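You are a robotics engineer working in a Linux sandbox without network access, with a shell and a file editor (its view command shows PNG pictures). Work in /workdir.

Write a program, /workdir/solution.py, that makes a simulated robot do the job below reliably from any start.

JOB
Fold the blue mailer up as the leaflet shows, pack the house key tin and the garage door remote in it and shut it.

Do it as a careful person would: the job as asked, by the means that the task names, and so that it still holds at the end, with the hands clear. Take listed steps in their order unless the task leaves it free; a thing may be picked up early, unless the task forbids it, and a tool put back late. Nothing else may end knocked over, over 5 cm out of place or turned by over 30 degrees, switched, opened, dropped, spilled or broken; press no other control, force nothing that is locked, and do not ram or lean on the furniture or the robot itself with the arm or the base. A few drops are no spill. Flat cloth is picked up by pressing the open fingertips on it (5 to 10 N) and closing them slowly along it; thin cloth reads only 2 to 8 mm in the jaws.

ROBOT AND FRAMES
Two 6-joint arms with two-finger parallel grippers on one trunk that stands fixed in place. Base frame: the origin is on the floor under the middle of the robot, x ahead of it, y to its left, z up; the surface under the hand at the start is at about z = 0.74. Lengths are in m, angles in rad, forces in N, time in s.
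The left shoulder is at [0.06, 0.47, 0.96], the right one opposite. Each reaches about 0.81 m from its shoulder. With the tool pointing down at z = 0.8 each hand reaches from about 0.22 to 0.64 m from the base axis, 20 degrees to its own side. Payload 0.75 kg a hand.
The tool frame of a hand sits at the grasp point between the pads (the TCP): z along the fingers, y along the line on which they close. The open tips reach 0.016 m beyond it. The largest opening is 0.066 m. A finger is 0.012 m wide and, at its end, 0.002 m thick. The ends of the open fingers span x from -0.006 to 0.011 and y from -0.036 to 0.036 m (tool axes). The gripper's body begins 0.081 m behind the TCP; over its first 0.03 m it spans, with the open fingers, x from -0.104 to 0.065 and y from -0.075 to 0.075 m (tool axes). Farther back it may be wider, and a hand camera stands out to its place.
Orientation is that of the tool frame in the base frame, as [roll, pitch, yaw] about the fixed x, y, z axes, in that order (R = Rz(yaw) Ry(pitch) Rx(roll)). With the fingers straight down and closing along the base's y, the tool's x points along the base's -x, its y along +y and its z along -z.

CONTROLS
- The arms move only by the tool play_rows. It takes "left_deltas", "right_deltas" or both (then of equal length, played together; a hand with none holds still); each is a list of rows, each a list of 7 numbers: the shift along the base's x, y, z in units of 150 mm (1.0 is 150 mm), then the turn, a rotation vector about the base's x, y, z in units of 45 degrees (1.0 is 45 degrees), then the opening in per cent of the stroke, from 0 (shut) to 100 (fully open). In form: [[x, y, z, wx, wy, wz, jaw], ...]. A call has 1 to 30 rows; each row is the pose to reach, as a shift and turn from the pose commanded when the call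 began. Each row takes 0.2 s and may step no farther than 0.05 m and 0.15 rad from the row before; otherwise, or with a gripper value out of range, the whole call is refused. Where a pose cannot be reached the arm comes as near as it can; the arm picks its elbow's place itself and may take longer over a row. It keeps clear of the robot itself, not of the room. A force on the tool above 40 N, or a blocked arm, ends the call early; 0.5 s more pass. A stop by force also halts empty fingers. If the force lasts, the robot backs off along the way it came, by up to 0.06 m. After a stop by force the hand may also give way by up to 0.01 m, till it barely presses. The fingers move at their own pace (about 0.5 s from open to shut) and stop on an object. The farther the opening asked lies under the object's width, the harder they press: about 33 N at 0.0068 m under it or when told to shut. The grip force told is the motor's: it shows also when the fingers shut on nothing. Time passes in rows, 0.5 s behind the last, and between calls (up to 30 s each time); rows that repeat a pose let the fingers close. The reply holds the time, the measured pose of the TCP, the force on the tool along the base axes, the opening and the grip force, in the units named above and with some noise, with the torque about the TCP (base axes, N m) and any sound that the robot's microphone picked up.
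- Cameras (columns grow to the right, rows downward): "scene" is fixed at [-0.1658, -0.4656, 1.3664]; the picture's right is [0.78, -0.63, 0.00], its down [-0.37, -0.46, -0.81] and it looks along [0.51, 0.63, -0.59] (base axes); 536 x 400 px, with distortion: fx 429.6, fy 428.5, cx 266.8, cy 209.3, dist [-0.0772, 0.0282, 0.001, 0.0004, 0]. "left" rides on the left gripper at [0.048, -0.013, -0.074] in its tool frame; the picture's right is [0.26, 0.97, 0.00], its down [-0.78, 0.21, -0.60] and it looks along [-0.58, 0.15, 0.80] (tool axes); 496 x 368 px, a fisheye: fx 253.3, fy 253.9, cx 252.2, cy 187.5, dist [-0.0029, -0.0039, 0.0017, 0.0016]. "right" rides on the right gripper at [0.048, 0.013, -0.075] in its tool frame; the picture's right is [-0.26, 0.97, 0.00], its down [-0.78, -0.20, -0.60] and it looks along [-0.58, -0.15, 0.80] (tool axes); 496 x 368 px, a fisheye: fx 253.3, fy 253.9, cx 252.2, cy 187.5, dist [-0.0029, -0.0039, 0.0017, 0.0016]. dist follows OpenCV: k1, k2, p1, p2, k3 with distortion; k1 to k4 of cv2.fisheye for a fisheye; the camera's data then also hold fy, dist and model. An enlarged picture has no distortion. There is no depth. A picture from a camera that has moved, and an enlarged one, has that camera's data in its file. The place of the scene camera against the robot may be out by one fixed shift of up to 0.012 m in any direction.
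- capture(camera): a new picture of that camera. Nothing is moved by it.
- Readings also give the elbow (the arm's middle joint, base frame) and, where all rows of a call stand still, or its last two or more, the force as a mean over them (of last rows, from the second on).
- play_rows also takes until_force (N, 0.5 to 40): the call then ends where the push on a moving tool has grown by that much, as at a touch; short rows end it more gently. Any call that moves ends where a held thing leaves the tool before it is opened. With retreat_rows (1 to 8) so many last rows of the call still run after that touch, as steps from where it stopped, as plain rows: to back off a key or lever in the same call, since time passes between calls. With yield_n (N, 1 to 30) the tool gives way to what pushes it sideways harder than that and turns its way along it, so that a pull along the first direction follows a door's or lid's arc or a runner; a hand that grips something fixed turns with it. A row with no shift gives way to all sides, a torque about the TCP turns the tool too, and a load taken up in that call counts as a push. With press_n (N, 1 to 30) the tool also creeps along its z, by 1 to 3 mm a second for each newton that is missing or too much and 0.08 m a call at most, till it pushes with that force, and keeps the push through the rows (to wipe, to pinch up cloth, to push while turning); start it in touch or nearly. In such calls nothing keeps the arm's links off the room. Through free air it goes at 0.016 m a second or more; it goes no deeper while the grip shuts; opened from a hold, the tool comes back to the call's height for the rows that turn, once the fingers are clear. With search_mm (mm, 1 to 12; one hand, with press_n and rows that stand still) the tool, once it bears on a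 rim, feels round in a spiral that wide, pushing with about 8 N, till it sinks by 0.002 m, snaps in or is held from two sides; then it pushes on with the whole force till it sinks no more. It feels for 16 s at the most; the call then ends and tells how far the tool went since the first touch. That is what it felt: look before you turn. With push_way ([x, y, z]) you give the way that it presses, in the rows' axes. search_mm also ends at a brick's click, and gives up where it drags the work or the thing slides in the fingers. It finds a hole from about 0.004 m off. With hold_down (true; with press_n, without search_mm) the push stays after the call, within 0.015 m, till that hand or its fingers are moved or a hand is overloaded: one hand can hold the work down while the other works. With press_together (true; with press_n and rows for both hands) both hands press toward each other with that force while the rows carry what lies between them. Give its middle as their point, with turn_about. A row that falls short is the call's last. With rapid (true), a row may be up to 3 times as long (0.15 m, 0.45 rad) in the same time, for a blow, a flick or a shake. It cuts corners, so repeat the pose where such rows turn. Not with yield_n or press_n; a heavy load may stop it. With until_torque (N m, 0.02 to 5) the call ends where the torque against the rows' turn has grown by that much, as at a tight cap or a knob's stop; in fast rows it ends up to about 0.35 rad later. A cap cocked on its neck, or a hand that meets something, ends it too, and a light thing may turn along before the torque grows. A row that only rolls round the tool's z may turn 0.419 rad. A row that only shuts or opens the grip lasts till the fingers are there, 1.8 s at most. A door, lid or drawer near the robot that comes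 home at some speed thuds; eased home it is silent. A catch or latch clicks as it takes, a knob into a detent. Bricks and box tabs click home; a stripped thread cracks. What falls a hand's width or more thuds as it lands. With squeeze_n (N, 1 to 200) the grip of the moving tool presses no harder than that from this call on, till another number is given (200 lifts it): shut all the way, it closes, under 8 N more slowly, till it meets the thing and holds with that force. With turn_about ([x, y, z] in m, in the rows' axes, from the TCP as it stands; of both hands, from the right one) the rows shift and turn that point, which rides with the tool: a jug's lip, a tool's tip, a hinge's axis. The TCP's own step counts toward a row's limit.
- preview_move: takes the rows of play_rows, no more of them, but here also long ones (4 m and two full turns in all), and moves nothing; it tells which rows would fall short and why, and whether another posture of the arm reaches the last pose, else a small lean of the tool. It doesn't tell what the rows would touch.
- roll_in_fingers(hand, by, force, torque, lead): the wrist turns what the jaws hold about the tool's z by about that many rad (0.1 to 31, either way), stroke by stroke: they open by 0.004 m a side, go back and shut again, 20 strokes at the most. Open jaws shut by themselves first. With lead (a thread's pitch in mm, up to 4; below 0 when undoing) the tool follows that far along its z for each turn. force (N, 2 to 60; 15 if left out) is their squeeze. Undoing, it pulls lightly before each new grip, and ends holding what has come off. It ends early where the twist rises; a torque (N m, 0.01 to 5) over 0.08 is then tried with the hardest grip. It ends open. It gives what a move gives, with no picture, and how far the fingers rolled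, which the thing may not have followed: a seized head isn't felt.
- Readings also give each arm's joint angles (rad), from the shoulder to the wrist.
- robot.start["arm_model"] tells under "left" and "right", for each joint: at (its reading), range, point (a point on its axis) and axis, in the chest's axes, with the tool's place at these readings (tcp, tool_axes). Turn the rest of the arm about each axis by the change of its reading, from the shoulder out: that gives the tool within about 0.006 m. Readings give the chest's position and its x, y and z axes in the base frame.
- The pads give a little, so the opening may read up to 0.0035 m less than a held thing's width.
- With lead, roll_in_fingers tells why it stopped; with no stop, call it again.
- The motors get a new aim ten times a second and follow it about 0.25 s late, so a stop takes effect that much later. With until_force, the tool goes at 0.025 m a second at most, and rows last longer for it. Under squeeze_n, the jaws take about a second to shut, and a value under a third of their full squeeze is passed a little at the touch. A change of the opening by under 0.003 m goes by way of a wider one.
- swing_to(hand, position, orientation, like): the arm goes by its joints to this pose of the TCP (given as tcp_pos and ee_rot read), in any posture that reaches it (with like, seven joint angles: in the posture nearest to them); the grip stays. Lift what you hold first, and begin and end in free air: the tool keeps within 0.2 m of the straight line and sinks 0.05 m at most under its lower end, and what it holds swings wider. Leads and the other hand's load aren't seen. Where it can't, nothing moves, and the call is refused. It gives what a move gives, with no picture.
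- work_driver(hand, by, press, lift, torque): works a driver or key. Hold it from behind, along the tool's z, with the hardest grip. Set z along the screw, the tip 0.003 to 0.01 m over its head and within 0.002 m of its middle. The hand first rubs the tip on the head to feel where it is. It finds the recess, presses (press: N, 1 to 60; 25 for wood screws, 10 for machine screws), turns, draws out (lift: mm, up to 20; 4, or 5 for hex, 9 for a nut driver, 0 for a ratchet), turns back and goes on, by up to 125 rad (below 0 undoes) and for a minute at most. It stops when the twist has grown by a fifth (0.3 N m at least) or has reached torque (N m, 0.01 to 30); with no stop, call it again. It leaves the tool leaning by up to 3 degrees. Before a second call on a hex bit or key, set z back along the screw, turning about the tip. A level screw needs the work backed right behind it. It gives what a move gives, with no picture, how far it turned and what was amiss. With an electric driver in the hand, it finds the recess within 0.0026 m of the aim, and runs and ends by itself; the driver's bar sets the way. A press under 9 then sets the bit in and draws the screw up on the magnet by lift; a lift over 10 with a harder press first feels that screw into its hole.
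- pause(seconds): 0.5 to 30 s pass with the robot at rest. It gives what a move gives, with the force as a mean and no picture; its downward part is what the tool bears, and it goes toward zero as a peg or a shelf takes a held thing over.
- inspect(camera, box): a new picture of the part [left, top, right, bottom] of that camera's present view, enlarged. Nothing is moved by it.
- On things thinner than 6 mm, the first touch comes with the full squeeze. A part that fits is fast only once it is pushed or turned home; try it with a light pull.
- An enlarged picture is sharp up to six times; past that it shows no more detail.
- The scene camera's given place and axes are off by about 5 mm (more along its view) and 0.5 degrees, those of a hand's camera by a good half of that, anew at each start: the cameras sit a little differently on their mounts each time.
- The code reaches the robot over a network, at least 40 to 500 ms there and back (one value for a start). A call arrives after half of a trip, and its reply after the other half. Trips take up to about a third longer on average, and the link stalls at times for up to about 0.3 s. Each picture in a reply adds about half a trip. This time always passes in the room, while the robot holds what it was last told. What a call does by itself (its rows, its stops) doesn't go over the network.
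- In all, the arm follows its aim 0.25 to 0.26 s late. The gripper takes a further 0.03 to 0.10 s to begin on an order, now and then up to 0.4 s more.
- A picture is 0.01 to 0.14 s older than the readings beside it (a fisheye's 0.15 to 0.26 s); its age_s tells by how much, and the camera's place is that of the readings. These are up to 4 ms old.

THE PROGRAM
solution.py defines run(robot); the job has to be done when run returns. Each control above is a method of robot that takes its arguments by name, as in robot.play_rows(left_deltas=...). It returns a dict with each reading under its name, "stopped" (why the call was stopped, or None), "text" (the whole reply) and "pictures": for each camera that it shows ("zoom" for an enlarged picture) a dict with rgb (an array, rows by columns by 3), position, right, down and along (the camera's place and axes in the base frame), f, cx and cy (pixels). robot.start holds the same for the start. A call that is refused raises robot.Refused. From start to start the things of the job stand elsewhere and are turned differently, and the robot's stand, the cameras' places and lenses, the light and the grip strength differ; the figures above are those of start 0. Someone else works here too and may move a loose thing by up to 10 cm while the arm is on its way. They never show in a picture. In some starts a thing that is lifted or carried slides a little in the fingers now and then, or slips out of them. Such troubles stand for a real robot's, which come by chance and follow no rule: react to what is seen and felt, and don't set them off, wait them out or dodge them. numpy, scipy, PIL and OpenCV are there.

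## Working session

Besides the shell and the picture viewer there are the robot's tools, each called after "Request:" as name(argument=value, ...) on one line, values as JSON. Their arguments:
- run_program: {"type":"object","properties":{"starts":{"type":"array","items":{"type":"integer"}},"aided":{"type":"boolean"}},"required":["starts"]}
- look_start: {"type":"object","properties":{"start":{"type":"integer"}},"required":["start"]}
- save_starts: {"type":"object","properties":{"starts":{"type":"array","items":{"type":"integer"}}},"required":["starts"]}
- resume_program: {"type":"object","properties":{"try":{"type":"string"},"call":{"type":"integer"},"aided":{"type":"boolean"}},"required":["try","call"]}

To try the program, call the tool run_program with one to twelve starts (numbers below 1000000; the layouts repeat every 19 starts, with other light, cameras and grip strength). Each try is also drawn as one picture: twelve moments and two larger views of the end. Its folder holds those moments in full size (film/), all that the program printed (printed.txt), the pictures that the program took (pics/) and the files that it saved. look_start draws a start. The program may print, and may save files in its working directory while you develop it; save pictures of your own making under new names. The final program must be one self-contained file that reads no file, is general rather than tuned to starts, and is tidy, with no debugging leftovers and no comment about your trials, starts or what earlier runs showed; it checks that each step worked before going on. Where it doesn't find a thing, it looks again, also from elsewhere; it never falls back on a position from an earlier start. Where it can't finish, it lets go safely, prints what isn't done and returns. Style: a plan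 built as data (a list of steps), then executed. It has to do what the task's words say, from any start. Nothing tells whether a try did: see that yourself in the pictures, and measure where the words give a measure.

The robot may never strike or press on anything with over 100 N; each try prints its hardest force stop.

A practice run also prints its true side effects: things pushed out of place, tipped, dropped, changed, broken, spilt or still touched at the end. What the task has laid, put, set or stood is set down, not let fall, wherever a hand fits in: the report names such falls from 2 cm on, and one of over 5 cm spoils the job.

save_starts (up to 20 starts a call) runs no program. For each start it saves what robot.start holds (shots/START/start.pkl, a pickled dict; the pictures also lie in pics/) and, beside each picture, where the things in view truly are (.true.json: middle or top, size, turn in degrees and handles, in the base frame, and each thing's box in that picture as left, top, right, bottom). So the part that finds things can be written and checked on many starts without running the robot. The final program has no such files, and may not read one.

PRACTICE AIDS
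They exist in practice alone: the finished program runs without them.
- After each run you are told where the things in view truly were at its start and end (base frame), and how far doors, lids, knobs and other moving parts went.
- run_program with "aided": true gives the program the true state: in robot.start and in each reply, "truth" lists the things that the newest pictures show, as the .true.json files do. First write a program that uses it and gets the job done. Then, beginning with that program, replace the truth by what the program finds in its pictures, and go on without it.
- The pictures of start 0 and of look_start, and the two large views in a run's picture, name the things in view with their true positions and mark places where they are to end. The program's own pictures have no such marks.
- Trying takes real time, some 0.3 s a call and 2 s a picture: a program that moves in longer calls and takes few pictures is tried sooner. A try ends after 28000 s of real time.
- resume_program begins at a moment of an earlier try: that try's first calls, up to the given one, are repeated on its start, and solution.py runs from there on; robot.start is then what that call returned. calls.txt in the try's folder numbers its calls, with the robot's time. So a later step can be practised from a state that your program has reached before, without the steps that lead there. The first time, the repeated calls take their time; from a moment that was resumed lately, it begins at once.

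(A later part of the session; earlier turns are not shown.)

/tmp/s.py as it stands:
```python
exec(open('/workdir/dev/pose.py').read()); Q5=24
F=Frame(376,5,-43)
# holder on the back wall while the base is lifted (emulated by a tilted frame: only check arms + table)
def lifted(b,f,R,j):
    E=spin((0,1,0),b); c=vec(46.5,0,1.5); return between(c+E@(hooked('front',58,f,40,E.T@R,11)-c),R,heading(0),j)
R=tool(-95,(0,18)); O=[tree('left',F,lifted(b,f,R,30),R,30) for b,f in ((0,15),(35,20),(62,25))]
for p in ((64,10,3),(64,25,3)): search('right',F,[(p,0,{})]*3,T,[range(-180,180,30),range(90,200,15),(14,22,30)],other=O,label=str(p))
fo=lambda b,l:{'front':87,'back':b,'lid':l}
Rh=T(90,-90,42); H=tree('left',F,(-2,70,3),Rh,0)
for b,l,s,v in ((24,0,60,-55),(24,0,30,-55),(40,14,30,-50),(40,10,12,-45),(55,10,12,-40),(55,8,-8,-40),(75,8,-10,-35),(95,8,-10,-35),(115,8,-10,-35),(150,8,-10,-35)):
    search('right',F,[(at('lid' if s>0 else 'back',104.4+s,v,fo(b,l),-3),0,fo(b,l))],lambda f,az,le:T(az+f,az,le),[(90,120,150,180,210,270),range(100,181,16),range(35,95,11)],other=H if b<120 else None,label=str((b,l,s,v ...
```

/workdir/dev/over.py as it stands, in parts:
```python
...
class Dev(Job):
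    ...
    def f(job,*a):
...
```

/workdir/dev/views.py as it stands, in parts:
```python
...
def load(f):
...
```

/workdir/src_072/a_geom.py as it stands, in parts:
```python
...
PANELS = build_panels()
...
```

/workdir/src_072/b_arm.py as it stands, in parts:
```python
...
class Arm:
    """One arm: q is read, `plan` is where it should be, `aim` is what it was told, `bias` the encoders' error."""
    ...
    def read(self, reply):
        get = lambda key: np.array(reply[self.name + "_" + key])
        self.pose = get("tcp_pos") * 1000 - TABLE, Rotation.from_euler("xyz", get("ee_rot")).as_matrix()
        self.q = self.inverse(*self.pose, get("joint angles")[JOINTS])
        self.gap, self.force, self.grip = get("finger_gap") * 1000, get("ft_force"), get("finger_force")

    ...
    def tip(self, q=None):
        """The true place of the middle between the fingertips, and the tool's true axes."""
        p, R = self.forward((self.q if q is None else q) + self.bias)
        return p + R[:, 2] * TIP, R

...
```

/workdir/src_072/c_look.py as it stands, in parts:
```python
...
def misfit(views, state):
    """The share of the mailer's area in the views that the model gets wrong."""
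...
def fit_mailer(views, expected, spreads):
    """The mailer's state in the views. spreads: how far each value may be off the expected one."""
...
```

```bash
cd /workdir && cat src/c_look.py; ls runs | tail -30
```

```text
# ---------------------------------------------------------------- pictures

class View:
    """A picture of a hand's camera with the joint readings at which it was taken."""

    def __init__(self, arm, picture):
        p, R = camera_pose(picture)
        R = R @ arm.seat[1].T
        self.arm, self.q, self.lens = arm, arm.inverse(p - R @ arm.seat[0], R, arm.q), picture
        self.rgb = cv2.GaussianBlur(picture["rgb"].astype("f4"), (0, 0), 0.7)
        red, blue = self.rgb[..., 0], self.rgb[..., 2]
        self.tint = blue - red - 0.1 * (blue + red)
        self.blue = self.tint > 6
        wood = (red - blue > 12 + 0.12 * (red + blue)) & (red > 0.38 * np.percentile(red, 95))
        self.clear = wood | (self.rgb.min(2) > 105) & (self.tint < 0)
        self.votes = cv2.resize(self.blue * np.float32(1) - self.clear, None, fx=0.5, fy=0.5,
                                interpolation=cv2.INTER_AREA)

    def camera(self):
        arm = self.arm
        p, R = arm.forward(self.q + arm.bias)
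        return p + R @ (arm.seat[0] + arm.mount[:3]), R @ rodrigues(arm.mount[3:]) @ arm.seat[1]

    def project(self, points):
        p, R = self.camera()
        d, lens = (points - p) @ R, self.lens
        r = np.maximum(np.hypot(d[..., 0], d[..., 1]), 1e-6)
        angle = np.minimum(np.arctan2(r, d[..., 2]), 1.7)
        scale = angle * np.polyval([*lens["dist"][::-1], 1], np.minimum(angle, 1.3) ** 2) / r
        return d[..., :2] * scale[..., None] * (lens["f"], lens["fy"]) + (lens["cx"], lens["cy"])

    def sample(self, image, pixels, outside=0):
        return map_coordinates(image.astype("f4"), [pixels[..., 1], pixels[..., 0]], order=1, cval=outside)

    def flatten(self, image, xs, ys, origin, axes=np.eye(3)):
        """The image as it lies on the xy plane of the given axes; rows go with x."""
        pixels = self.project(origin + xs[:, None, None] * axes[:, 0] + ys[:, None] * axes[:, 1]).astype("f4")
        return cv2.remap(image.astype("f4"), pixels[..., 0], pixels[..., 1], cv2.INTER_LINEAR)


def rim_samples(step=5.0):
    """Points round each panel on the flat blank: panel, place, outward direction, and whether it is mid-edge."""
    rows = []
    for index, (_, _, _, outline) in enumerate(PANELS.values()):
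        corners = np.array(outline, float)
        turn = np.sign(cv2.contourArea(corners.astype("f4"), True))
        for a, b in zip(corners, np.roll(corners, -1, 0)):
            length = np.linalg.norm(b - a)
            n, out = int(np.ceil(length / step)), turn * vec(b[1] - a[1], a[0] - b[0]) / length
            rows += [(index, *(a + (b - a) * k / n), 0, *out, 0, k > 0) for k in range(n)]
    rows = np.array(rows)
    return rows[:, 0].astype(int), rows[:, 1:4], rows[:, 4:7], rows[:, 7] > 0


RIM_PANEL, RIM, RIM_OUT, RIM_MID = rim_samples()
RIM_STARTS = np.flatnonzero(np.diff(RIM_PANEL)) + 1


def rim_points(state):
    """The rim points of both faces in the world, with outward directions. state: x, y, yaw, tilts and folds."""
    poses = panel_poses(state)
    base = rz(state["yaw"]) @ tilt_of(state)
    R = np.array([base @ poses[name][0] for name in PANELS])[RIM_PANEL]
    t = np.array([base @ poses[name][1] for name in PANELS])[RIM_PANEL] + (state["x"], state["y"], state.get("z", 0))
    under = np.einsum("nij,nj->ni", R, RIM) + t
    return np.array([under, under + R[:, :, 2] * CARD]), np.einsum("nij,nj->ni", R, RIM_OUT)


def silhouette(view, pixels, scale):
    mask = np.zeros([int(n * scale) for n in view.blue.shape], "u1")
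    for face in pixels:
        for outline in np.split(((face + 0.5) * scale * 16 - 8).round().astype("i4"), RIM_STARTS):
            cv2.fillPoly(mask, [outline], 1, shift=4)
    return mask


def find_edges(view, state, reach):
    """For rim points that should stand against the background: which, the edge found near them and its normal."""
    points, out = rim_points(state)
    pixels = view.project(points)
    along = view.project(points + np.cross(out, points[1] - points[0]) / CARD) - pixels
    normal = along[..., ::-1] * (1, -1) / np.maximum(np.linalg.norm(along, axis=-1, keepdims=True), 1e-6)
    mask = silhouette(view, pixels, 2)
    covered = lambda by: view.sample(mask, (pixels + normal * by) * 2 + 0.5, 1) > 0.3
    flip = covered(1.2) | covered(3)
    free = (~flip | ~(covered(-1.2) | covered(-3))) & RIM_MID
    normal[flip] *= -1
    apart = ((pixels - pixels[::-1]) * normal).sum(-1)
    which = np.nonzero(free & (apart >= 0))
    pixels, normal = pixels[which], normal[which]
    steps = np.arange(-reach - 3, reach + 3.1, 0.5)
    line = pixels[:, None] + steps[:, None] * normal[:, None]
    tint = view.sample(view.tint, line)
    inside, outside = view.sample(view.blue, line)[:, :-12], view.sample(view.clear, line)[:, 12:]
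    drop = tint[:, 4:-8] - tint[:, 8:-4]
    score = np.where((inside > 0.9) & (outside > 0.9), drop * np.exp(-(steps[6:-6] / reach) ** 2), 0)
    best = np.arange(len(score)), score.argmax(1)
    above_middle = (tint[:, 6:-6] - (tint[:, :-12] + tint[:, 12:]) / 2)[best]
    offset = steps[6:-6][best[1]] + np.clip(above_middle / np.maximum(drop[best] / 2, 1), -1, 1)
    found = score[best] > 0
    return tuple(w[found] for w in which), (pixels + offset[:, None] * normal)[found], normal[found]


def edge_errors(views, state, edges):
    points = rim_points(state)[0]
    return [((view.project(points[which]) - target) * normal).sum(1)
            for view, (which, target, normal) in zip(views, edges)]


def fit_edges(views, values, spread, apply, reaches):
    """Moves `values` (known to within `spread`) till the outline of apply(values) lies on the edges in the views."""
    x = np.zeros(len(values))
    for reach in reaches:
        edges = [find_edges(view, apply(values + x * spread), reach) for view in views]
        errors = lambda x: np.concatenate(edge_errors(views, apply(values + x * spread), edges))
        r, noise = errors(x), max(0.7, reach / 5)
        J = np.array([errors(x + step) - r for step in np.eye(len(x)) * 0.01]).T * 100
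        change = np.zeros(len(x))
        for _ in range(4):
            weight = 0.15 / (noise ** 2 + (r + J @ change) ** 2)
            firmness = J.T @ (J * weight[:, None]) + np.eye(len(x))
            change = -np.linalg.solve(firmness, J.T @ (weight * r) + x)
        x += change
    state = apply(values + x * spread)
    return state, edge_errors(views, state, edges)


def find_blank(views):
    """The rough place of the flat blank, by trying its shape at every turn on a plan view."""
    xs, ys, half = np.arange(0, 800, 5), np.arange(-450, 650, 5), 52
    votes = sum(view.flatten(view.blue * 1.0 - view.clear, xs, ys, UP * CARD) for view in views)
    best = (-np.inf,)
    for yaw in range(-180, 180, 4):
        shape = np.zeros((2 * half + 1, 2 * half + 1), "f4")
        for outline in np.split(rim_points(dict(x=0, y=0, yaw=yaw))[0][0], RIM_STARTS):
            cv2.fillPoly(shape, [(outline[:, 1::-1] / 5 + half).round().astype("i4")], 1)
        match = cv2.matchTemplate(cv2.copyMakeBorder(votes, *[half] * 4, cv2.BORDER_CONSTANT), shape, cv2.TM_CCORR)
        i, j = np.unravel_index(match.argmax(), match.shape)
        best = max(best, (match[i, j] / shape.sum(), xs[i], ys[j], yaw))
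    return dict(x=best[1], y=best[2], yaw=best[3])


def calibrate(arms, views):
    """Fits the encoders' errors, the cameras' seats and the place of the flat blank to the views."""
    def apply(values):
        for k, arm in enumerate(arms):
            arm.bias, arm.mount = values[3 + 12 * k:9 + 12 * k], values[9 + 12 * k:15 + 12 * k]
        return dict(zip(("x", "y", "yaw"), values))

    values = np.zeros(3 + 12 * len(arms))
    apply(values)
    values[:3] = list(find_blank(views).values())
    per_arm = np.r_[np.radians([1.5, 1.5, 1.5, 2.5, 2.5, 2.5]), [4] * 3, [0.006] * 3]
    spread = np.r_[25, 25, 8, np.tile(per_arm, len(arms))]
    return fit_edges(views, values, spread, apply, (45, 40, 30, 22, 15, 10, 6, 4, 3, 3))


def descend(cost, size, steps):
    """A pattern search from zero, one value at a time."""
    x = np.zeros(size)
    best = cost(x)
    for step in steps:
        for _ in range(8):
            before = best
            for move in np.r_[np.eye(size), -np.eye(size)] * step:
                if (tried := cost(x + move)) < best:
                    x, best = x + move, tried
            if best == before:
                break
    return x, best


def joined(patches, region):
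    """The patches that reach into the region."""
    labels = cv2.connectedComponents(patches.astype("u1"))[1]
    return np.isin(labels, np.unique(labels[patches & region]))


def misfit(views, state):
    """The share of the mailer's area in the views that the model gets wrong."""
    wrong = right = 0
    for view in views:
        mask = silhouette(view, view.project(rim_points(state)[0]), 1) > 0
        clear = cv2.morphologyEx(view.clear.astype("u1"), cv2.MORPH_OPEN, np.ones((5, 5), "u1")) > 0
        wrong += (mask & joined(clear, ~mask)).sum() + (~mask & joined(view.blue, mask)).sum()
        right += (mask & view.blue).sum()
    return (wrong + 1) / (wrong + right + 1)


def fit_mailer(views, expected, spreads):
    """The mailer's state in the views. spreads: how far each value may be off the expected one."""
    loose = [key for key in spreads if spreads[key] >= 5]
    moved = lambda x: {**expected, **{k: expected.get(k, 0) + spreads[k] * v for k, v in zip(loose, x)}}

    def cost(x):
        points = rim_points(moved(x))[0]
        return 12 * np.log1p(x ** 2).sum() - sum(view.votes[silhouette(view, view.project(points), 0.5) > 0].sum()
                                                 for view in views)

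    rough = moved(descend(cost, len(loose), (1.5, 0.7, 0.3, 0.12))[0])
    return fit_edges(views, vec(*[rough.get(key, 0) for key in spreads]), vec(*spreads.values()),
                     lambda values: {**expected, **dict(zip(spreads, values))}, (14, 9, 5, 3))[0]


def ear_angle(view, state, name):
    """The angle at which an upright ear stands out darkest against what lies round its free edges."""
    _, point, az, _ = PANELS[name]
    whole = RIM_PANEL == list(PANELS).index(name)
    free = whole & ((RIM - vec(*point, 0)) @ heading(az) > 10)
    shade = np.log(view.rgb.max(2) + 10)
    grown = lambda mask, by: (cv2.dilate if by > 0 else cv2.erode)(mask, np.ones((3, 3), "u1"), iterations=abs(by))

    def covered(points):
        hull = cv2.convexHull(view.project(points).reshape(-1, 2).astype("f4"))
        return cv2.fillPoly(np.zeros(shade.shape, "u1"), [(hull * 16).round().astype("i4")], 1, shift=4)

    def contrast(angle):
        points = rim_points({**state, name: angle})[0]
        ear, near = covered(points[:, whole]), grown(covered(points[:, free]), 3) > 0
        outside, inside = (grown(ear, 3) > grown(ear, 1)) & near, (ear > grown(ear, -3)) & near
        return np.percentile(shade[outside], 35) - np.percentile(shade[inside], 65) if inside.any() else -1

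    return max(range(-60, 130, 4), key=contrast)


def front_edge_shows(view, frame):
    """Whether the brown cut edge on top of the front wall is to be seen."""
    pixels = view.project(frame.world([[(u, v, 59.5) for v in range(-62, -12, 2)] for u in (-54, -50, -46.5)]))
    return (view.sample(cv2.erode(view.tint, np.ones((7, 7), "u1")), pixels, 1) < 0).any(0).mean() > 0.5


# ---------------------------------------------------------------- the things to pack

TIN, REMOTE = "house key tin", "garage door remote"
SIZES = {TIN: (82.0, 50.0), REMOTE: (72.0, 44.0)}
THICK = 16.0


def draw_top(name, pitch):
    """The shades of a thing's matt top at `pitch` mm a pixel, with the places of its rows (lengthwise) and columns."""
    length, width = SIZES[name]
    top = np.full((int(length * 4), int(width * 4)), 1 if name == TIN else 0.3, "f4")
    at = lambda along, across: (int((across + width / 2) * 4), int((along + length / 2) * 4))
    patch = lambda a, b, shade: cv2.rectangle(top, at(*a), at(*b), shade, -1)
    if name == TIN:
        patch((-28.5, -13.5), (28.5, -7), 0.62)
        cv2.circle(top, at(-12.5, 7), 26, 0.25, 10)
        for a, b in (((-6, 5.2), (21, 8.8)), ((11, 0), (13.5, 6)), ((16, 1.5), (19, 6))):
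            patch(a, b, 0.25)
    else:
        patch((-28.5, -15), (1.5, 15), 0.8)
        patch((6, -2), (29, 2), 0.6)
    rim = 15 if name == TIN else 6
    xs, ys = (np.arange(-(n := (size - rim) // (2 * pitch)), n + 1) * pitch for size in (length, width))
    top = cv2.GaussianBlur(top, (0, 0), 2 * pitch + 1)
    return map_coordinates(top, np.meshgrid((xs + length / 2) * 4, (ys + width / 2) * 4, indexing="ij")), xs, ys


def fit_thing(view, name, middle, axes, shifts, turns):
    """Moves a thing's top along and about its own axes, by about the given spreads, till it matches the picture."""
    top, xs, ys = draw_top(name, 1)
    grey, spreads = np.log(view.rgb[..., :2].mean(2) + 10), np.r_[shifts, np.radians(turns)]
    pose = lambda x: (middle + axes @ (x * spreads)[:3], axes @ rodrigues((x * spreads)[3:]))

    def pattern(image, blur):
        values = (cv2.GaussianBlur(image, (0, 0), blur) - cv2.GaussianBlur(image, (0, 0), 2.5 * blur)).ravel()
        return values / (np.linalg.norm(values) + 1e-6)

    x = np.zeros(6)
    for blur in np.repeat((3, 2, 1.4), 5):
        errors = lambda x: pattern(view.flatten(grey, xs, ys, *pose(x)), blur) - pattern(np.log(top), blur)
        r = errors(x)
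        J = np.array([errors(x + step) - r for step in np.eye(6) * 0.1]).T * 10
        x -= np.linalg.solve(J.T @ J + 0.005 * np.eye(6), J.T @ r + 0.005 * x)
    return 1 - (errors(x) ** 2).sum() / 2, *pose(x)


def find_thing(view, name, middle, reach, axes=np.eye(3)):
    """The best match (score, middle, axes) for a thing's top in the xy plane of `axes`, within `reach` of `middle`."""
    top, grid = draw_top(name, 2)[0], np.arange(-reach - 46, reach + 47, 2.0)
    flat = view.flatten(cv2.GaussianBlur(view.rgb[..., :2].mean(2), (0, 0), 0.7), grid, grid, middle, axes)
    centre, matches = (len(grid) - 1) / 2, []
    for yaw in range(0, 360, 6):
        turned = cv2.warpAffine(flat, cv2.getRotationMatrix2D((centre, centre), -yaw, 1), flat.shape)
        match = cv2.matchTemplate(turned, top, cv2.TM_CCOEFF_NORMED)
        match[cv2.matchTemplate(turned, top, cv2.TM_CCOEFF) < 25 * top.var() * top.size] = 0
        place = np.unravel_index(match.argmax(), match.shape)
        offset = (place + (np.array(top.shape) - 1) / 2 - centre) * 2
        matches.append((match[place], middle + axes @ rz(yaw) @ vec(*offset, 0), axes @ rz(yaw)))
    matches.sort(key=lambda match: -match[0])
    return max((fit_thing(view, name, p, R, (4, 4, 1), (0, 0, 5)) for _, p, R in matches[:4]), key=lambda m: m[0])
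070_start19
070_start20
070_start21
070_start23
070_start24
070_start26
070_start28
070_start32
070_start33
070_start35
071_start38
071_start39
071_start40
071_start41
071_start42
071_start43
071_start45
071_start47
072_start43
072_start44
072_start46
072_start48
072_start49
072_start50
072_start51
072_start52
072_start53
072_start54
072_start55
072_start56
```

```bash
cd /workdir && sed -n '/== 13/,$p' runs/072_start46/dev.txt | cut -c1-330; echo ----; sed -n '/== 13/,$p' runs/072_start44/dev.txt | cut -c1-250; cat dev/lg.py; ls runs/072_start46 | head -80 | tr '\n' ' '
```

```text
== 13 fold_wings #399 t684
#403 v58 settle m0.03 369 10 -8 lid=-57
#407 v59 raise_lid m0.01 369 10 -8 lid=-57
#416 v60 raise_lid m0.01 368 10 -9 lid=0
!! Refused('it found no way there; nothing moved') [('fold_wings', 1329), ('clamp_wing', 1306), ('flip', 428)]
#442 TRUE fail13 front=82 LW=60 lid=-2 RFE=89 RW=172
== 13 fold_wings #446 t761
#449 v61 find_lid m0.02 366 11 -14 lid=-19 LW=65 RW=104 flap=6(-0)
#450 TRUE end13 lid=-18 RW=104
== 14 tuck #451 t766
#454 v62 find_lid m0.02 366 11 -14 lid=-18 flap=7(-0) LW=67(60) RW=105
!! Trouble('the left wing is not clamped on the lid') [('tuck', 1379), ('clamp_wing', 1313), ('require', 768)]
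#460 TRUE fail14 LBE=89
== 14 tuck #464 t790
#467 v63 find_lid m0.02 354 -12 -22 lid=-20 flap=10(-0) LW=69(60) RW=105
!! Trouble('the left wing is not clamped on the lid') [('tuck', 1379), ('clamp_wing', 1313), ('require', 768)]
#472 TRUE fail14 
----
== 13 fold_wings #370 t708
#374 v52 settle m0.02 373 10 -8 lid=-57
#378 v53 raise_lid m0.01 374 10 -8 lid=-58
#387 v54 raise_lid m0.01 377 9 -8 lid=3
!! Trouble('the right wing is not clamped on the lid') [('fold_wings', 1324), ('clamp_wing', 1313), ('require', 768)]
#400 TRUE fail13 LBE=89 LW=15 lid=-0 RW=70
== 13 fold_wings #407 t770
#410 v55 find_lid m0.01 373 43 -2 lid=-13 LW=8 RW=102(61) flap=2
#414 v56 settle m0.02 380(372) 42 -1 lid=-20 RW=101(61)
#418 v57 hold m0.02 378(372) 43 -1 RW=101(61)
#422 v58 hold m0.01 374 43 -1 RW=101(61)
#432 v59 hold m0.01 379 10 -9 RW=101(61)
#438 v60 settle m0.02 378 9 -9 RW=101(61)
#442 v61 raise_lid m0.01 379 9 -9 lid=-16 RW=102(61)
#451 v62 raise_lid m0.01 386 5 -5 RW=102(61) lid=1
#477 v63 fold_wings m0.01 389 6 -4 back=82 RW=96(104) lid=1
#478 TRUE end13 LW=172 RW=104
== 14 tuck #479 t892
#482 v64 bring_lid_over m0.01 390 5 -4 lid=46
#484 TRUE push_flap_in lid=50
#490 TRUE push_flap_in flap=10
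#492 TRUE push_flap_in flap=28 lid=53
#494 TRUE push_flap_in flap=55
#496 TRUE push_flap_in flap=74
#498 TRUE push_flap_in flap=104
#500 TRUE push_flap_in flap=116
#502 TRUE push_flap_in back=88 flap=111 lid=67
#504 TRUE push_flap_in flap=101
#507 v65 tuck m0.01 403 9 -0 lid=66
#507 v66 tuck m0.03 403 9 -1 lid=50(67) flap=29(101)
   edge shows True
#508 TRUE end14 
== 15 shut #509 t931
#517 TRUE shut LI=87 LT=92
#519 TRUE shut LW=103 lid=73
#521 TRUE shut flap=85 lid=94
#527 v67 is_shut m0.01 401 5 -1 lid=88
#527 v68 is_shut m0.01 401 5 -1 lid=102 flap=74
#528 TRUE end15 
== 16 square_up #529 t968
#539 TRUE square_up back=91 flap=88 lid=92
#545 v69 is_shut m0.01 411 7 -1 lid=85
#545 v70 is_shut m0.02 411 7 -1 lid=104 flap=70
!! Trouble('the lid has come open again') [('square_up', 1424), ('require', 768)]
#546 TRUE fail16 
== 16 square_up #553 t1010
#557 v71 shut m0.01 411 7 -1 lid=86(92)
#557 v72 shut m0.01 411 7 -1 lid=107(92) flap=69(88)
#571 v73 is_shut m0.01 412 7 -1 lid=85(92)
#571 v74 is_shut m0.01 412 7 -1 lid=107(92) flap=66(88)
!! Trouble('the lid does not stay shut') [('square_up', 1413), ('shut', 1408), ('require', 768)]
#572 TRUE fail16 
"""lg.py RUN a b [hand]: the per-call log"""
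import sys,json,glob
run,a,b=sys.argv[1],int(sys.argv[2]),int(sys.argv[3]); hs=sys.argv[4:] or ['left','right']
f=lambda x:' '.join('%.0f'%v for v in x)
for l in open(glob.glob('/workdir/runs/%s/log.txt'%run)[0]):
    d=json.loads(l)
    if a<=d['n']<=b: print(d['n'],d['by'],*['| %s %s lag %s F %s g%.1f'%(h[0],f(d[h]['at']),f(d[h]['lag']),f(d[h]['F']),d[h]['gap']) for h in hs])
calls.txt dev.txt film film.png log.txt pics printed.txt s00.pkl s01.pkl s02.pkl s03.pkl s04.pkl s05.pkl s06.pkl s07.pkl s08.pkl s09.pkl s10.pkl s11.pkl s12.pkl s13.pkl s14.pkl solution.py v001_thing.pkl v002_thing.pkl v003_thing.pkl v004_thing.pkl v005_held.pkl v006_thing.pkl v007_thing.pkl v008_thing.pkl v009_thing.pkl v010_held.pkl v011_drag.pkl v012_drag.pkl v013_drag.pkl v014_front_gaps.pkl v015_front_stands.pkl v016_front_stands.pkl v017_hold.pkl v018_hold.pkl v019_hold.pkl v020_fold_back.pkl v021_hold.pkl v022_fold_ear.pkl v023_fold_ear.pkl v024_hold.pkl v025_hold.pkl v026_hold.pkl v027_fold_ear.pkl v028_fold_ear.pkl v029_fold_side.pkl v030_hold.pkl v031_hold.pkl v032_hold.pkl v033_fold_side.pkl v034_settle.pkl v035_thing.pkl v036_thing.pkl v037_thing.pkl v038_thing.pkl v039_thing.pkl v040_thing.pkl v041_thing.pkl v042_thing.pkl v043_thing.pkl v044_held.pkl v045_pack.pkl v046_pack.pkl v047_thing.pkl v048_settle.pkl v049_thing.pkl v050_thing.pkl v051_thing.pkl v052_thing.pkl v053_thing.pkl v054_held.pkl v055_pack.pkl v056_pack.pkl v057_thing.pkl 
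```

```bash
cd /workdir && for r in runs/072_start*; do echo $r $(grep swing_to $r/calls.txt | cut -c1-330); done; cat dev/dry.py | head -80
```

```text
runs/072_start43 406 717.2 s swing_to
runs/072_start44 468 873.0 s swing_to
runs/072_start46
runs/072_start48 440 798.3 s swing_to
runs/072_start49 405 717.3 s swing_to
runs/072_start50 423 915.0 s swing_to
runs/072_start51 421 776.5 s swing_to
runs/072_start52 406 715.8 s swing_to
runs/072_start53 405 834.0 s swing_to
runs/072_start54 477 958.5 s swing_to
runs/072_start55 389 696.2 s swing_to
runs/072_start56 405 773.7 s swing_to
"""dry run of solution.py with ideal arms; reports clearances"""
import sys,pickle,numpy as np,os,runpy
from scipy.spatial import cKDTree
from scipy.spatial.transform import Rotation as Rot
import cv2
M={}; exec(compile(open('/workdir/solution.py').read(),'solution.py','exec'),M); os.makedirs('/tmp/dry',exist_ok=True); os.chdir('/tmp/dry')
def loft(levels,step=4):
    P=[]
    for (d0,*a),(d1,*b) in zip(levels,levels[1:]):
        for k in np.linspace(0,1,int((d1-d0)/step)+2):
            x0,x1,y0,y1=np.array(a)*(1-k)+np.array(b)*k; d=d0+(d1-d0)*k
            xs=np.linspace(x0,x1,int((x1-x0)/step)+2); ys=np.linspace(y0,y1,int((y1-y0)/step)+2)
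            if (d==levels[0][0] or d==levels[-1][0]): P+=[(x,y,-d) for x in xs for y in ys]
            else: P+=[(x,y,-d) for x in xs for y in (y0,y1)]+[(x,y,-d) for x in (x0,x1) for y in ys]
    return np.array(P)
def bx(d0,d1,*a): return loft([(d0,*a),(d1,*a)],7)
FING=loft([(0,-6,6,0,2),(50,-23,21,4.5,22.5),(66,-29,26,6,26),(77,-27,24,7,26),(88,-20,20,7,26)])
def parts(h,jaw):
    fy=-13 if h=='left' else 13
    return {'finger':np.r_[FING+[0,jaw/2,0],(FING+[0,jaw/2,0])*[1,-1,1]],**BODY,'cube':CUBE+[0,fy,0]}
BODY={'bar':np.r_[bx(88,118,-21,21,-76,76),bx(100,120,-37,28,-35,35)],'d405':np.r_[bx(111,155,-117,-68,-24,24),bx(128,150,-68,-40,-12,12)],'wrist':np.r_[bx(100,150,-40,14,-18,18),bx(150,225,-31,31,-31,31)]}
CUBE=np.r_[bx(87,110,40,62,-11,11),bx(98,106,20,40,-4,4)]
def cloud(arm,q,jaw):
    p,R=arm.tip(q); C={k:v@R.T+p for k,v in parts(arm.name,jaw).items()}
    _,_,A,P=arm.chain(q+arm.bias); w=p-R[:,2]*200; e=P[2]; ax=A[3]*np.sign(A[3]@(w-e)); L=(w-e)@ax
    n=np.cross(ax,[0,0,1]); n/=np.linalg.norm(n); m=np.cross(ax,n)
    C['forearm']=np.array([w-ax*s+32*(n*np.cos(t)+m*np.sin(t)) for s in np.arange(0,L,12) for t in np.arange(0,6.28,0.52)])
    return C
def pdist(P,name,pose):
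    R,t=pose; Q=(P-t)@R; dz=abs(Q[:,2]-1.5)-1.5; poly=np.array(M['PANELS'][name][3],float)
    near=(dz<12)&(Q[:,:2]>poly.min(0)-12).all(1)&(Q[:,:2]<poly.max(0)+12).all(1)
    if not near.any(): return 99
    Q=Q[near]; dz=dz[near]; c=poly.astype('f4')
    e=np.array([max(0,-cv2.pointPolygonTest(c,(float(x),float(y)),True)) for x,y in Q[:,:2]])
    return np.where(e>0,np.hypot(e,np.maximum(dz,0)),dz).min()
def clearances(g,Q,J,hands):
    C={h:cloud(g.arms[h],Q[h],J[h]) for h in Q}; out={}; poses=M['panel_poses'](g.state)
    for h in hands:
        for k,P in C[h].items():
            if k!='finger': out[h[0]+'.'+k+'/table']=P[:,2].min()
            out[h[0]+'.'+k+'/stand']=np.hypot(np.maximum(P[:,0]-180,0),np.maximum(P[:,2]-117,0)).min()-8
            out[h[0]+'.'+k+'/leaflet']=np.hypot(np.maximum((650+P[:,2]*0.35-P[:,0])*0.94,0),np.maximum(abs(P[:,1]-110)-230,0)).min()-8
            out[h[0]+'.'+k+'/vases']=min(np.linalg.norm(np.maximum([1,-1,1]*(P-c),0)[:,[0]]*0+np.maximum(np.c_[c[0]-P[:,0],P[:,1]-c[1],P[:,2]-c[2]],0),axis=1).min() for c in (np.array([378,-435,155]),np.array([275,-400,50])))-10
            L=g.frame.local(P); r=getattr(g,'roll',0); c=np.array([0,-np.sign(r)*121,0]); L=(L-c)@M['spin']((1,0,0),r)+c
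            if L[:,2].min()<215 and k!='finger' and 'x' in g.state:
                for n in poses:
                    if k=='finger' and abs(poses[n][0][2,2]-1)<1e-3 and poses[n][1][2]<1 and not r: continue
                    out[h[0]+'.'+k+'/'+n]=pdist(L,n,poses[n])+((4.6 if J[h]>4 or not getattr(g,'pinch',{}).get(h) else 9) if k=='finger' else 0)
    for k,P in C['left'].items():
        T=cKDTree(P)
        for m,S in C['right'].items(): out['l.%s/r.%s'%(k,m)]=min(99,T.query(S,distance_upper_bound=30)[0].min())-8
    return out
class Mock:
    dry=None
    class Refused(Exception): pass
    def __init__(s):
        s.start=pickle.load(open('/workdir/shots/11/start.pkl','rb')); s.r=dict(s.start,text='',stopped=None); s.t=0; s.q=None; s.n=0; s.place=eval(os.environ.get('PLACE','370,53,-7'))
    def play_rows(s,**k):
        g=s.dry; s.n+=1; s.r=dict(s.r); hs=[h for h in g.arms if h+'_deltas' in k]; n=len(k[hs[0]+'_deltas']); worst={}; s.t+=n*.2+.7
        if s.q is None: s.q={h:a.q.copy() for h,a in g.arms.items()}; s.aim={h:a.q.copy() for h,a in g.arms.items()}; s.j={h:66 for h in g.arms}
        P0={h:g.arms[h].forward(s.aim[h]) for h in hs}; qs={h:[] for h in hs}; last={h:np.zeros(6) for h in hs}
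        for i in range(n):
            for h in hs:
                a=g.arms[h]; w=np.array(k[h+'_deltas'][i]); p=P0[h][0]+w[:3]*150; R=Rot.from_rotvec(w[3:6]*np.pi/4).as_matrix()@P0[h][1]
                if np.linalg.norm(w[:3]-last[h][:3])*150>50 or (Rot.from_rotvec(w[3:6]*np.pi/4)*Rot.from_rotvec(last[h][3:6]*np.pi/4).inv()).magnitude()>.15: print('   ROW TOO LONG',h,i)
                last[h]=w; s.aim[h]=a.inverse(p,R,s.aim[h]); s.q[h]=np.clip(s.q[h],s.aim[h]-M['PLAY'],s.aim[h]+M['PLAY']); s.j[h]=w[6]*.66; qs[h].append(np.degrees(s.q[h]))
            if s.n>=SKIP and (i%2==0 or i==n-1):
                for key,v in clearances(g,s.q,s.j,hs).items():
                    if v<worst.get(key,(99,))[0]: worst[key]=(v,i+1)
        note=''
        for h in hs:
            p,R=g.arms[h].forward(s.q[h]); s.r[h+'_tcp_pos']=(p+M['TABLE'])/1000; s.r[h+'_ee_rot']=Rot.from_matrix(R).as_euler('xyz'); s.r[h+'_joint angles']=np.insert(s.q[h],2,0); s.r[h+'_finger_gap']=s.j[h]/1000
            Q=np.array(qs[h])
            if os.environ.get('Q') or abs(Q[:,4]).min()<(27 if k.get('press_n') else 16) or abs(Q[:,[3,5]]).max()>163 or Q[:,1].max()>66 or Q[:,2].min()<14: note+=' %s q%s q5min %.0f'%(h[0],Q[-1].round().astype(int),abs(Q[:,4]).min())
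        bad=' '.join('%s=%.0f@%d'%(k,*v) for k,v in worst.items() if v[0]<4)
        if (bad or note) and s.n>=SKIP:
            f=sys._getframe()
            while f.f_code.co_name in ('play_rows','play','go','swing','together','call','move','jaws','press','rise','look','look_round'): f=f.f_back
            print('#%d %s:%d (%d rows)'%(s.n,f.f_code.co_name,f.f_lineno,n),note,bad)
        return s.r
```

```bash
cd /workdir && sed -n 80,120p dev/dry.py; python3 - <<'E'
import json,glob
for r in sorted(glob.glob('runs/07[12]_start*')):
    L=[json.loads(l) for l in open(r+'/log.txt')]
    for i,d in enumerate(L):
        if d['by']=='flip': print(r[5:], L[i-1]['left']['q'],'->',d['left']['q'], 'R',L[i-1]['right']['at'])
L=[json.loads(l) for l in open('runs/072_start46/log.txt')]
for d in L:
    if 436<=d['n']<=442: print(d['n'],d['by'],d['left']['q'],d['left']['at'],d['right']['at'])
E
python3 -c "
import pickle,numpy as np
s=pickle.load(open('/workdir/shots/11/start.pkl','rb'))
print(np.degrees(s['arm_model']['left']['range']).round())"
```

```text
        return s.r
    def swing_to(s,hand,position,orientation,like):
        h=hand; s.q[h]=np.delete(like,2); s.aim[h]=s.q[h].copy(); s.r=dict(s.r); s.r[h+'_tcp_pos']=position; s.r[h+'_ee_rot']=orientation; s.r[h+'_joint angles']=like; s.t+=4; print('flip',np.degrees(like).round()); return s.r
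    def setup(s,job,G): G['require']=lambda *a:0; G['LOG']=print
    def pause(s,seconds): s.t+=seconds; return s.r
if __name__=='__main__':
    SKIP=int(sys.argv[1]) if len(sys.argv)>1 else 0
    m=Mock(); M['run'](m); print('time %.0f s, %d calls'%(m.t,m.n))
071_start38 [14.2, 16.5, 105.0, 59.4, 67.8, -21.9] -> [7.0, 31.6, 107.2, -95.6, -86.1, 50.5] R [56.9, -47.3, 111.8]
071_start39 [16.3, 16.8, 104.3, 56.9, 64.4, -19.1] -> [8.9, 31.4, 108.0, -96.8, -86.5, 50.2] R [57.9, -46.2, 112.0]
071_start40 [12.6, 16.3, 105.3, 61.5, 67.5, -19.7] -> [5.4, 31.1, 108.6, -93.2, -86.1, 51.6] R [56.8, -45.7, 112.3]
071_start41 [17.0, 15.0, 107.0, 54.8, 64.0, -18.9] -> [9.5, 29.8, 110.6, -98.6, -84.3, 48.6] R [55.3, -44.3, 113.5]
071_start42 [16.0, 16.7, 104.9, 56.5, 64.5, -23.5] -> [8.7, 31.1, 108.2, -97.2, -87.0, 45.5] R [56.4, -46.9, 113.0]
071_start43 [15.8, 14.6, 107.7, 55.5, 64.1, -20.5] -> [8.0, 29.9, 110.8, -97.5, -84.7, 46.4] R [56.3, -46.4, 111.5]
071_start45 [14.8, 12.7, 110.2, 60.6, 64.2, -21.8] -> [7.4, 29.1, 112.5, -93.8, -84.4, 46.7] R [55.5, -45.1, 114.1]
071_start47 [17.5, 14.3, 108.7, 53.0, 62.4, -18.4] -> [10.1, 29.4, 111.9, -100.0, -85.0, 49.5] R [56.8, -46.1, 112.0]
072_start43 [14.8, 15.3, 106.8, 55.4, 66.5, -22.4] -> [7.5, 30.6, 109.6, -99.6, -86.2, 49.3] R [57.1, -46.8, 111.9]
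072_start44 [16.1, 12.4, 110.8, 57.8, 63.2, -19.8] -> [8.6, 27.4, 116.5, -93.4, -78.8, 43.4] R [57.4, -45.6, 113.3]
072_start48 [12.7, 17.9, 102.9, 56.6, 72.5, -22.5] -> [6.1, 32.7, 104.8, -98.6, -84.9, 50.1] R [57.1, -45.5, 111.5]
072_start49 [15.4, 15.1, 106.8, 58.1, 63.2, -24.1] -> [8.1, 30.3, 109.8, -97.0, -89.6, 45.9] R [57.5, -45.1, 112.3]
072_start50 [14.5, 14.7, 108.2, 57.4, 65.5, -22.6] -> [7.3, 30.1, 110.9, -98.0, -87.1, 49.0] R [59.0, -45.3, 113.2]
072_start51 [15.2, 14.8, 107.9, 57.8, 62.6, -21.0] -> [7.8, 29.8, 110.4, -96.8, -88.8, 48.8] R [57.4, -45.5, 112.3]
072_start52 [15.8, 15.9, 106.4, 53.5, 66.4, -25.9] -> [8.7, 30.4, 110.4, -100.3, -85.2, 43.5] R [57.3, -45.8, 112.8]
072_start53 [16.1, 15.6, 106.8, 54.8, 65.4, -22.8] -> [8.9, 30.1, 111.3, -99.3, -85.7, 45.4] R [54.7, -47.7, 113.5]
072_start54 [13.7, 14.5, 108.0, 60.2, 66.1, -18.4] -> [6.4, 29.3, 112.1, -93.8, -84.2, 48.0] R [52.7, -45.7, 114.3]
072_start55 [14.6, 14.7, 107.7, 56.3, 66.7, -25.1] -> [7.1, 30.0, 110.9, -98.6, -85.7, 44.4] R [56.9, -46.7, 111.2]
072_start56 [14.0, 13.7, 109.1, 59.7, 65.6, -25.4] -> [6.5, 28.9, 112.5, -95.3, -85.0, 45.4] R [58.7, -44.1, 113.1]
436 turn_wing [59.1, 44.2, 60.9, -24.4, 76.2, 81.0] [36.0, 56.5, 116.4] [59.3, -45.3, 112.5]
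437 turn_wing [48.1, 26.3, 92.6, -2.4, 40.1, 7.8] [35.8, 87.6, 115.7] [58.7, -44.9, 112.1]
438 turn_wing [47.8, 26.2, 92.7, -2.1, 40.2, 7.3] [36.8, 89.2, 117.0] [58.7, -45.0, 112.1]
439 turn_wing [47.7, 20.2, 93.4, -2.5, 45.7, 7.3] [25.6, 100.1, 158.5] [58.8, -44.9, 112.0]
440 clamp_wing [17.0, 13.4, 109.7, 54.8, 63.1, -22.9] [1.1, 197.2, 197.2] [58.7, -44.9, 112.1]
[[-175.  175.]
 [-104.   70.]
 [   0.    0.]
 [   2.  178.]
 [-175.  175.]
 [-105.  126.]
 [-175.  175.]]
```

```bash
cd /workdir && cat dev/fin.py; cat dev/views.py; ls runs/072_*/v*is_shut.pkl | wc -l
```

```text
exec(open('/workdir/dev/views.py').read())
for f in sorted(glob.glob('/workdir/runs/071_start*/v*_flap_is_in.pkl')):
    d,V=load(f); T=d['truth']; E=d['expected']; sl=158 if E['flap']>100 else 181 if E['flap']<95 else 170
    def fit(case):
        ex={**E,'back':90,'front':86,**{n:a for n,(a,_) in case.items()}}
        sp={"x": 20, "y": 20, "yaw": 8, **{n:3 for n in PANELS if abs(ex.get(n,0))>4},**{n:s for n,(_,s) in case.items()}}
        st=fit_mailer(V,ex,sp); return misfit(V,st),st
    a=fit({'lid':(sl-90,8),'flap':({158:103,181:88,170:95}[sl],2)}); b=fit({'lid':(55,20),'flap':(45,20)})
    w,st=b if b[0]<0.65*a[0]-0.003 else a
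    print(f[-32:-15],sl,'true lid %.0f flap %.0f'%(T['lid']+T.get('back',90),T.get('flap',0)),'| %.3f %.3f'%(a[0],b[0]),'slope %.0f flap %.0f'%(st['lid']+90,st['flap']),'dx %.0f %.0f %.0f'%(st['x']-T['x'],st['y']-T['y'],st['yaw']-T['yaw']),front_edge_shows(V[0],Frame(st['x'],st['y'],st['yaw'])))
import pickle,glob,sys,numpy as np,cv2
exec(''.join(open('/workdir/src/%s.py'%n).read() for n in ('a_geom','b_arm','c_look')))
np.set_printoptions(precision=1,suppress=True,linewidth=200)
def load(f):
    d=pickle.load(open(f,'rb')); st=pickle.load(open(sorted(glob.glob(f.rsplit('/',1)[0]+'/s[0-9]*.pkl'))[0],'rb'))[1]
    arms={h:Arm(h,st) for h in HANDS}
    for h,a in arms.items(): a.bias,a.mount=d['cal'][h]
    V=[]
    for h,q,lens in d['views']:
        arms[h].q=q; V.append(View(arms[h],lens))
    return d,V
64
```

```bash
cd /workdir && cat > dev/fin2.py <<'E'
exec(open('/workdir/dev/views.py').read())
from multiprocessing import Pool
def one(f):
    d,V=load(f); T=d['truth']; E=d['expected']
    def fit(case):
        ex={**E,'back':90,**{n:a for n,(a,_) in case.items()}}
        sp={"x": 20, "y": 20, "yaw": 8, **{n:3 for n in PANELS if abs(ex.get(n,0))>4},**{n:s for n,(_,s) in case.items()}}
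        st=fit_mailer(V,ex,sp); return misfit(V,st),st
    o=f[-29:-12]+' true %.0f/%.0f'%(T.get('lid',0)+T.get('back',90),T.get('flap',0))
    for c in ({'lid':(80,8),'flap':(90,2)},{'lid':(76,8),'flap':(90,2)},{'lid':(55,20),'flap':(45,20)}):
        w,st=fit(c); o+=' | %.3f %.0f/%.0f'%(w,st['lid']+90,st['flap'])
    return o
fs=[f for f in sorted(glob.glob('/workdir/runs/072_start*/v*_is_shut.pkl')) if pickle.load(open(f,'rb'))['expected']['flap']>80]
with Pool(4) as p: print('\n'.join(p.map(one,fs)))
E
nproc; time python3 dev/fin2.py
```

```text
2
/072_start43/v056 true 90/0 | 0.006 180/90 | 0.007 180/90 | 0.005 199/61
/072_start43/v058 true 90/0 | 0.010 177/90 | 0.010 177/90 | 0.011 193/72
/072_start44/v067 true 90/0 | 0.013 178/90 | 0.013 178/90 | 0.013 192/74
/072_start44/v069 true 90/0 | 0.009 175/90 | 0.009 175/90 | 0.020 194/70
/072_start44/v073 true 183/88 | 0.014 178/90 | 0.014 178/90 | 0.015 197/66
/072_start48/v064 true 187/0 | 0.007 180/90 | 0.007 180/90 | 0.009 201/56
/072_start48/v066 true 90/0 | 0.011 175/90 | 0.009 175/90 | 0.013 189/78
/072_start48/v070 true 90/0 | 0.015 176/90 | 0.014 176/90 | 0.016 187/78
/072_start48/v072 true 90/0 | 0.010 175/90 | 0.012 175/90 | 0.009 190/76
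/072_start49/v056 true 90/0 | 0.006 179/90 | 0.006 179/90 | 0.006 187/72
/072_start49/v058 true 90/0 | 0.012 175/90 | 0.013 178/90 | 0.012 185/82
/072_start50/v056 true 90/0 | 0.003 179/90 | 0.003 179/90 | 0.003 190/66
/072_start50/v058 true 90/0 | 0.013 175/90 | 0.012 175/90 | 0.013 206/55
/072_start50/v062 true 183/88 | 0.008 176/90 | 0.008 176/90 | 0.009 193/71
/072_start50/v064 true 183/88 | 0.014 179/90 | 0.014 180/90 | 0.014 194/72
/072_start51/v058 true 90/0 | 0.004 179/90 | 0.004 179/90 | 0.004 183/77
/072_start51/v060 true 90/0 | 0.011 175/90 | 0.011 175/90 | 0.011 193/73
/072_start52/v056 true 90/0 | 0.005 179/90 | 0.005 179/90 | 0.005 180/80
/072_start52/v058 true 90/0 | 0.010 175/90 | 0.011 177/90 | 0.009 209/51
/072_start52/v062 true 183/88 | 0.011 177/90 | 0.011 177/90 | 0.011 195/69
/072_start52/v064 true 183/88 | 0.014 175/90 | 0.014 176/90 | 0.015 192/74
/072_start53/v056 true 183/0 | 0.007 177/90 | 0.007 177/90 | 0.008 202/52
/072_start53/v058 true 182/0 | 0.011 178/90 | 0.011 175/90 | 0.011 191/75
/072_start54/v075 true 90/0 | 0.015 176/90 | 0.015 176/90 | 0.015 199/62
/072_start54/v079 true 183/88 | 0.019 176/90 | 0.019 176/90 | 0.019 187/77
/072_start55/v052 true 183/0 | 0.006 176/90 | 0.006 176/90 | 0.053 195/51
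/072_start55/v054 true 90/0 | 0.010 175/90 | 0.010 175/90 | 0.010 204/61
/072_start55/v058 true 183/88 | 0.007 177/90 | 0.009 175/90 | 0.008 191/75
/072_start55/v060 true 183/88 | 0.013 175/90 | 0.012 175/90 | 0.012 208/54
/072_start56/v056 true 90/0 | 0.009 180/90 | 0.009 180/90 | 0.011 201/54
/072_start56/v058 true 90/0 | 0.011 176/90 | 0.012 176/90 | 0.011 199/66
/072_start56/v062 true 90/0 | 0.013 175/91 | 0.013 175/91 | 0.014 196/67
real	0m15.437s
user	0m29.491s
sys	0m0.332s
```

```bash
cd /workdir && python3 - <<'E'
exec(open('/workdir/dev/views.py').read())
st=pickle.load(open('/workdir/shots/11/start.pkl','rb')); a=Arm('left',st)
for q in ([48,20,93,-2.5,46,7],[15,15,107,57,65,-22],[8,30,110,-97,-86,48],[10,0,110,-90,22,48],[10,0,110,-90,-22,48],[0,0,130,-90,22,48],[0,0,130,-90,-22,48],[15,-10,125,-90,22,48],[15,-10,125,-90,-22,48],[15,10,100,-90,22,48],[15,10,100,-90,-22,48]):
    p,R=a.tip(np.radians(q)); print(q,p,R[:,2],'wrist',p-R[:,2]*200)
print(a.points)
E
```

```text
[48, 20, 93, -2.5, 46, 7] [407.6  93.8 163. ] [ 0.3 -0.2 -0.9] wrist [354.9 143.  349.5]
[15, 15, 107, 57, 65, -22] [414.1 205.2 196.8] [-0.1 -0.8 -0.6] wrist [434.6 357.1 325.3]
[8, 30, 110, -97, -86, 48] [410.5 205.  191.8] [-0.2 -1.  -0.1] wrist [447.6 399.7 218. ]
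[10, 0, 110, -90, 22, 48] [595.4 457.5 348.9] [ 0.9  0.2 -0.3] wrist [410.7 414.1 412.3]
[10, 0, 110, -90, -22, 48] [567.3 298.4 349. ] [ 0.8 -0.5 -0.3] wrist [408.7 402.5 412.2]
[0, 0, 130, -90, 22, 48] [502.6 550.7 198.6] [ 0.7  0.4 -0.6] wrist [360.4 475.8 317.7]
[0, 0, 130, -90, -22, 48] [502.6 389.1 198.6] [ 0.7 -0.4 -0.6] wrist [360.5 464.1 317.6]
[15, -10, 125, -90, 22, 48] [525.  428.9 314.4] [ 0.9  0.1 -0.4] wrist [343.2 400.2 392.7]
[15, -10, 125, -90, -22, 48] [483.1 272.8 314.4] [ 0.7 -0.6 -0.4] wrist [340.2 388.8 392.7]
[15, 10, 100, -90, 22, 48] [641.7 397.6 334. ] [ 0.9  0.1 -0.3] wrist [454.  370.5 397.4]
[15, 10, 100, -90, -22, 48] [599.9 241.5 334.1] [ 0.7 -0.6 -0.3] wrist [451.  359.1 397.3]
[[ 60.  469.9 171.9]
 [ 60.  469.9 219.9]
 [113.8 406.2 514.2]
 [242.8 253.5 521. ]
 [307.3 177.2 524.4]
 [306.5 177.7 419.7]]
```

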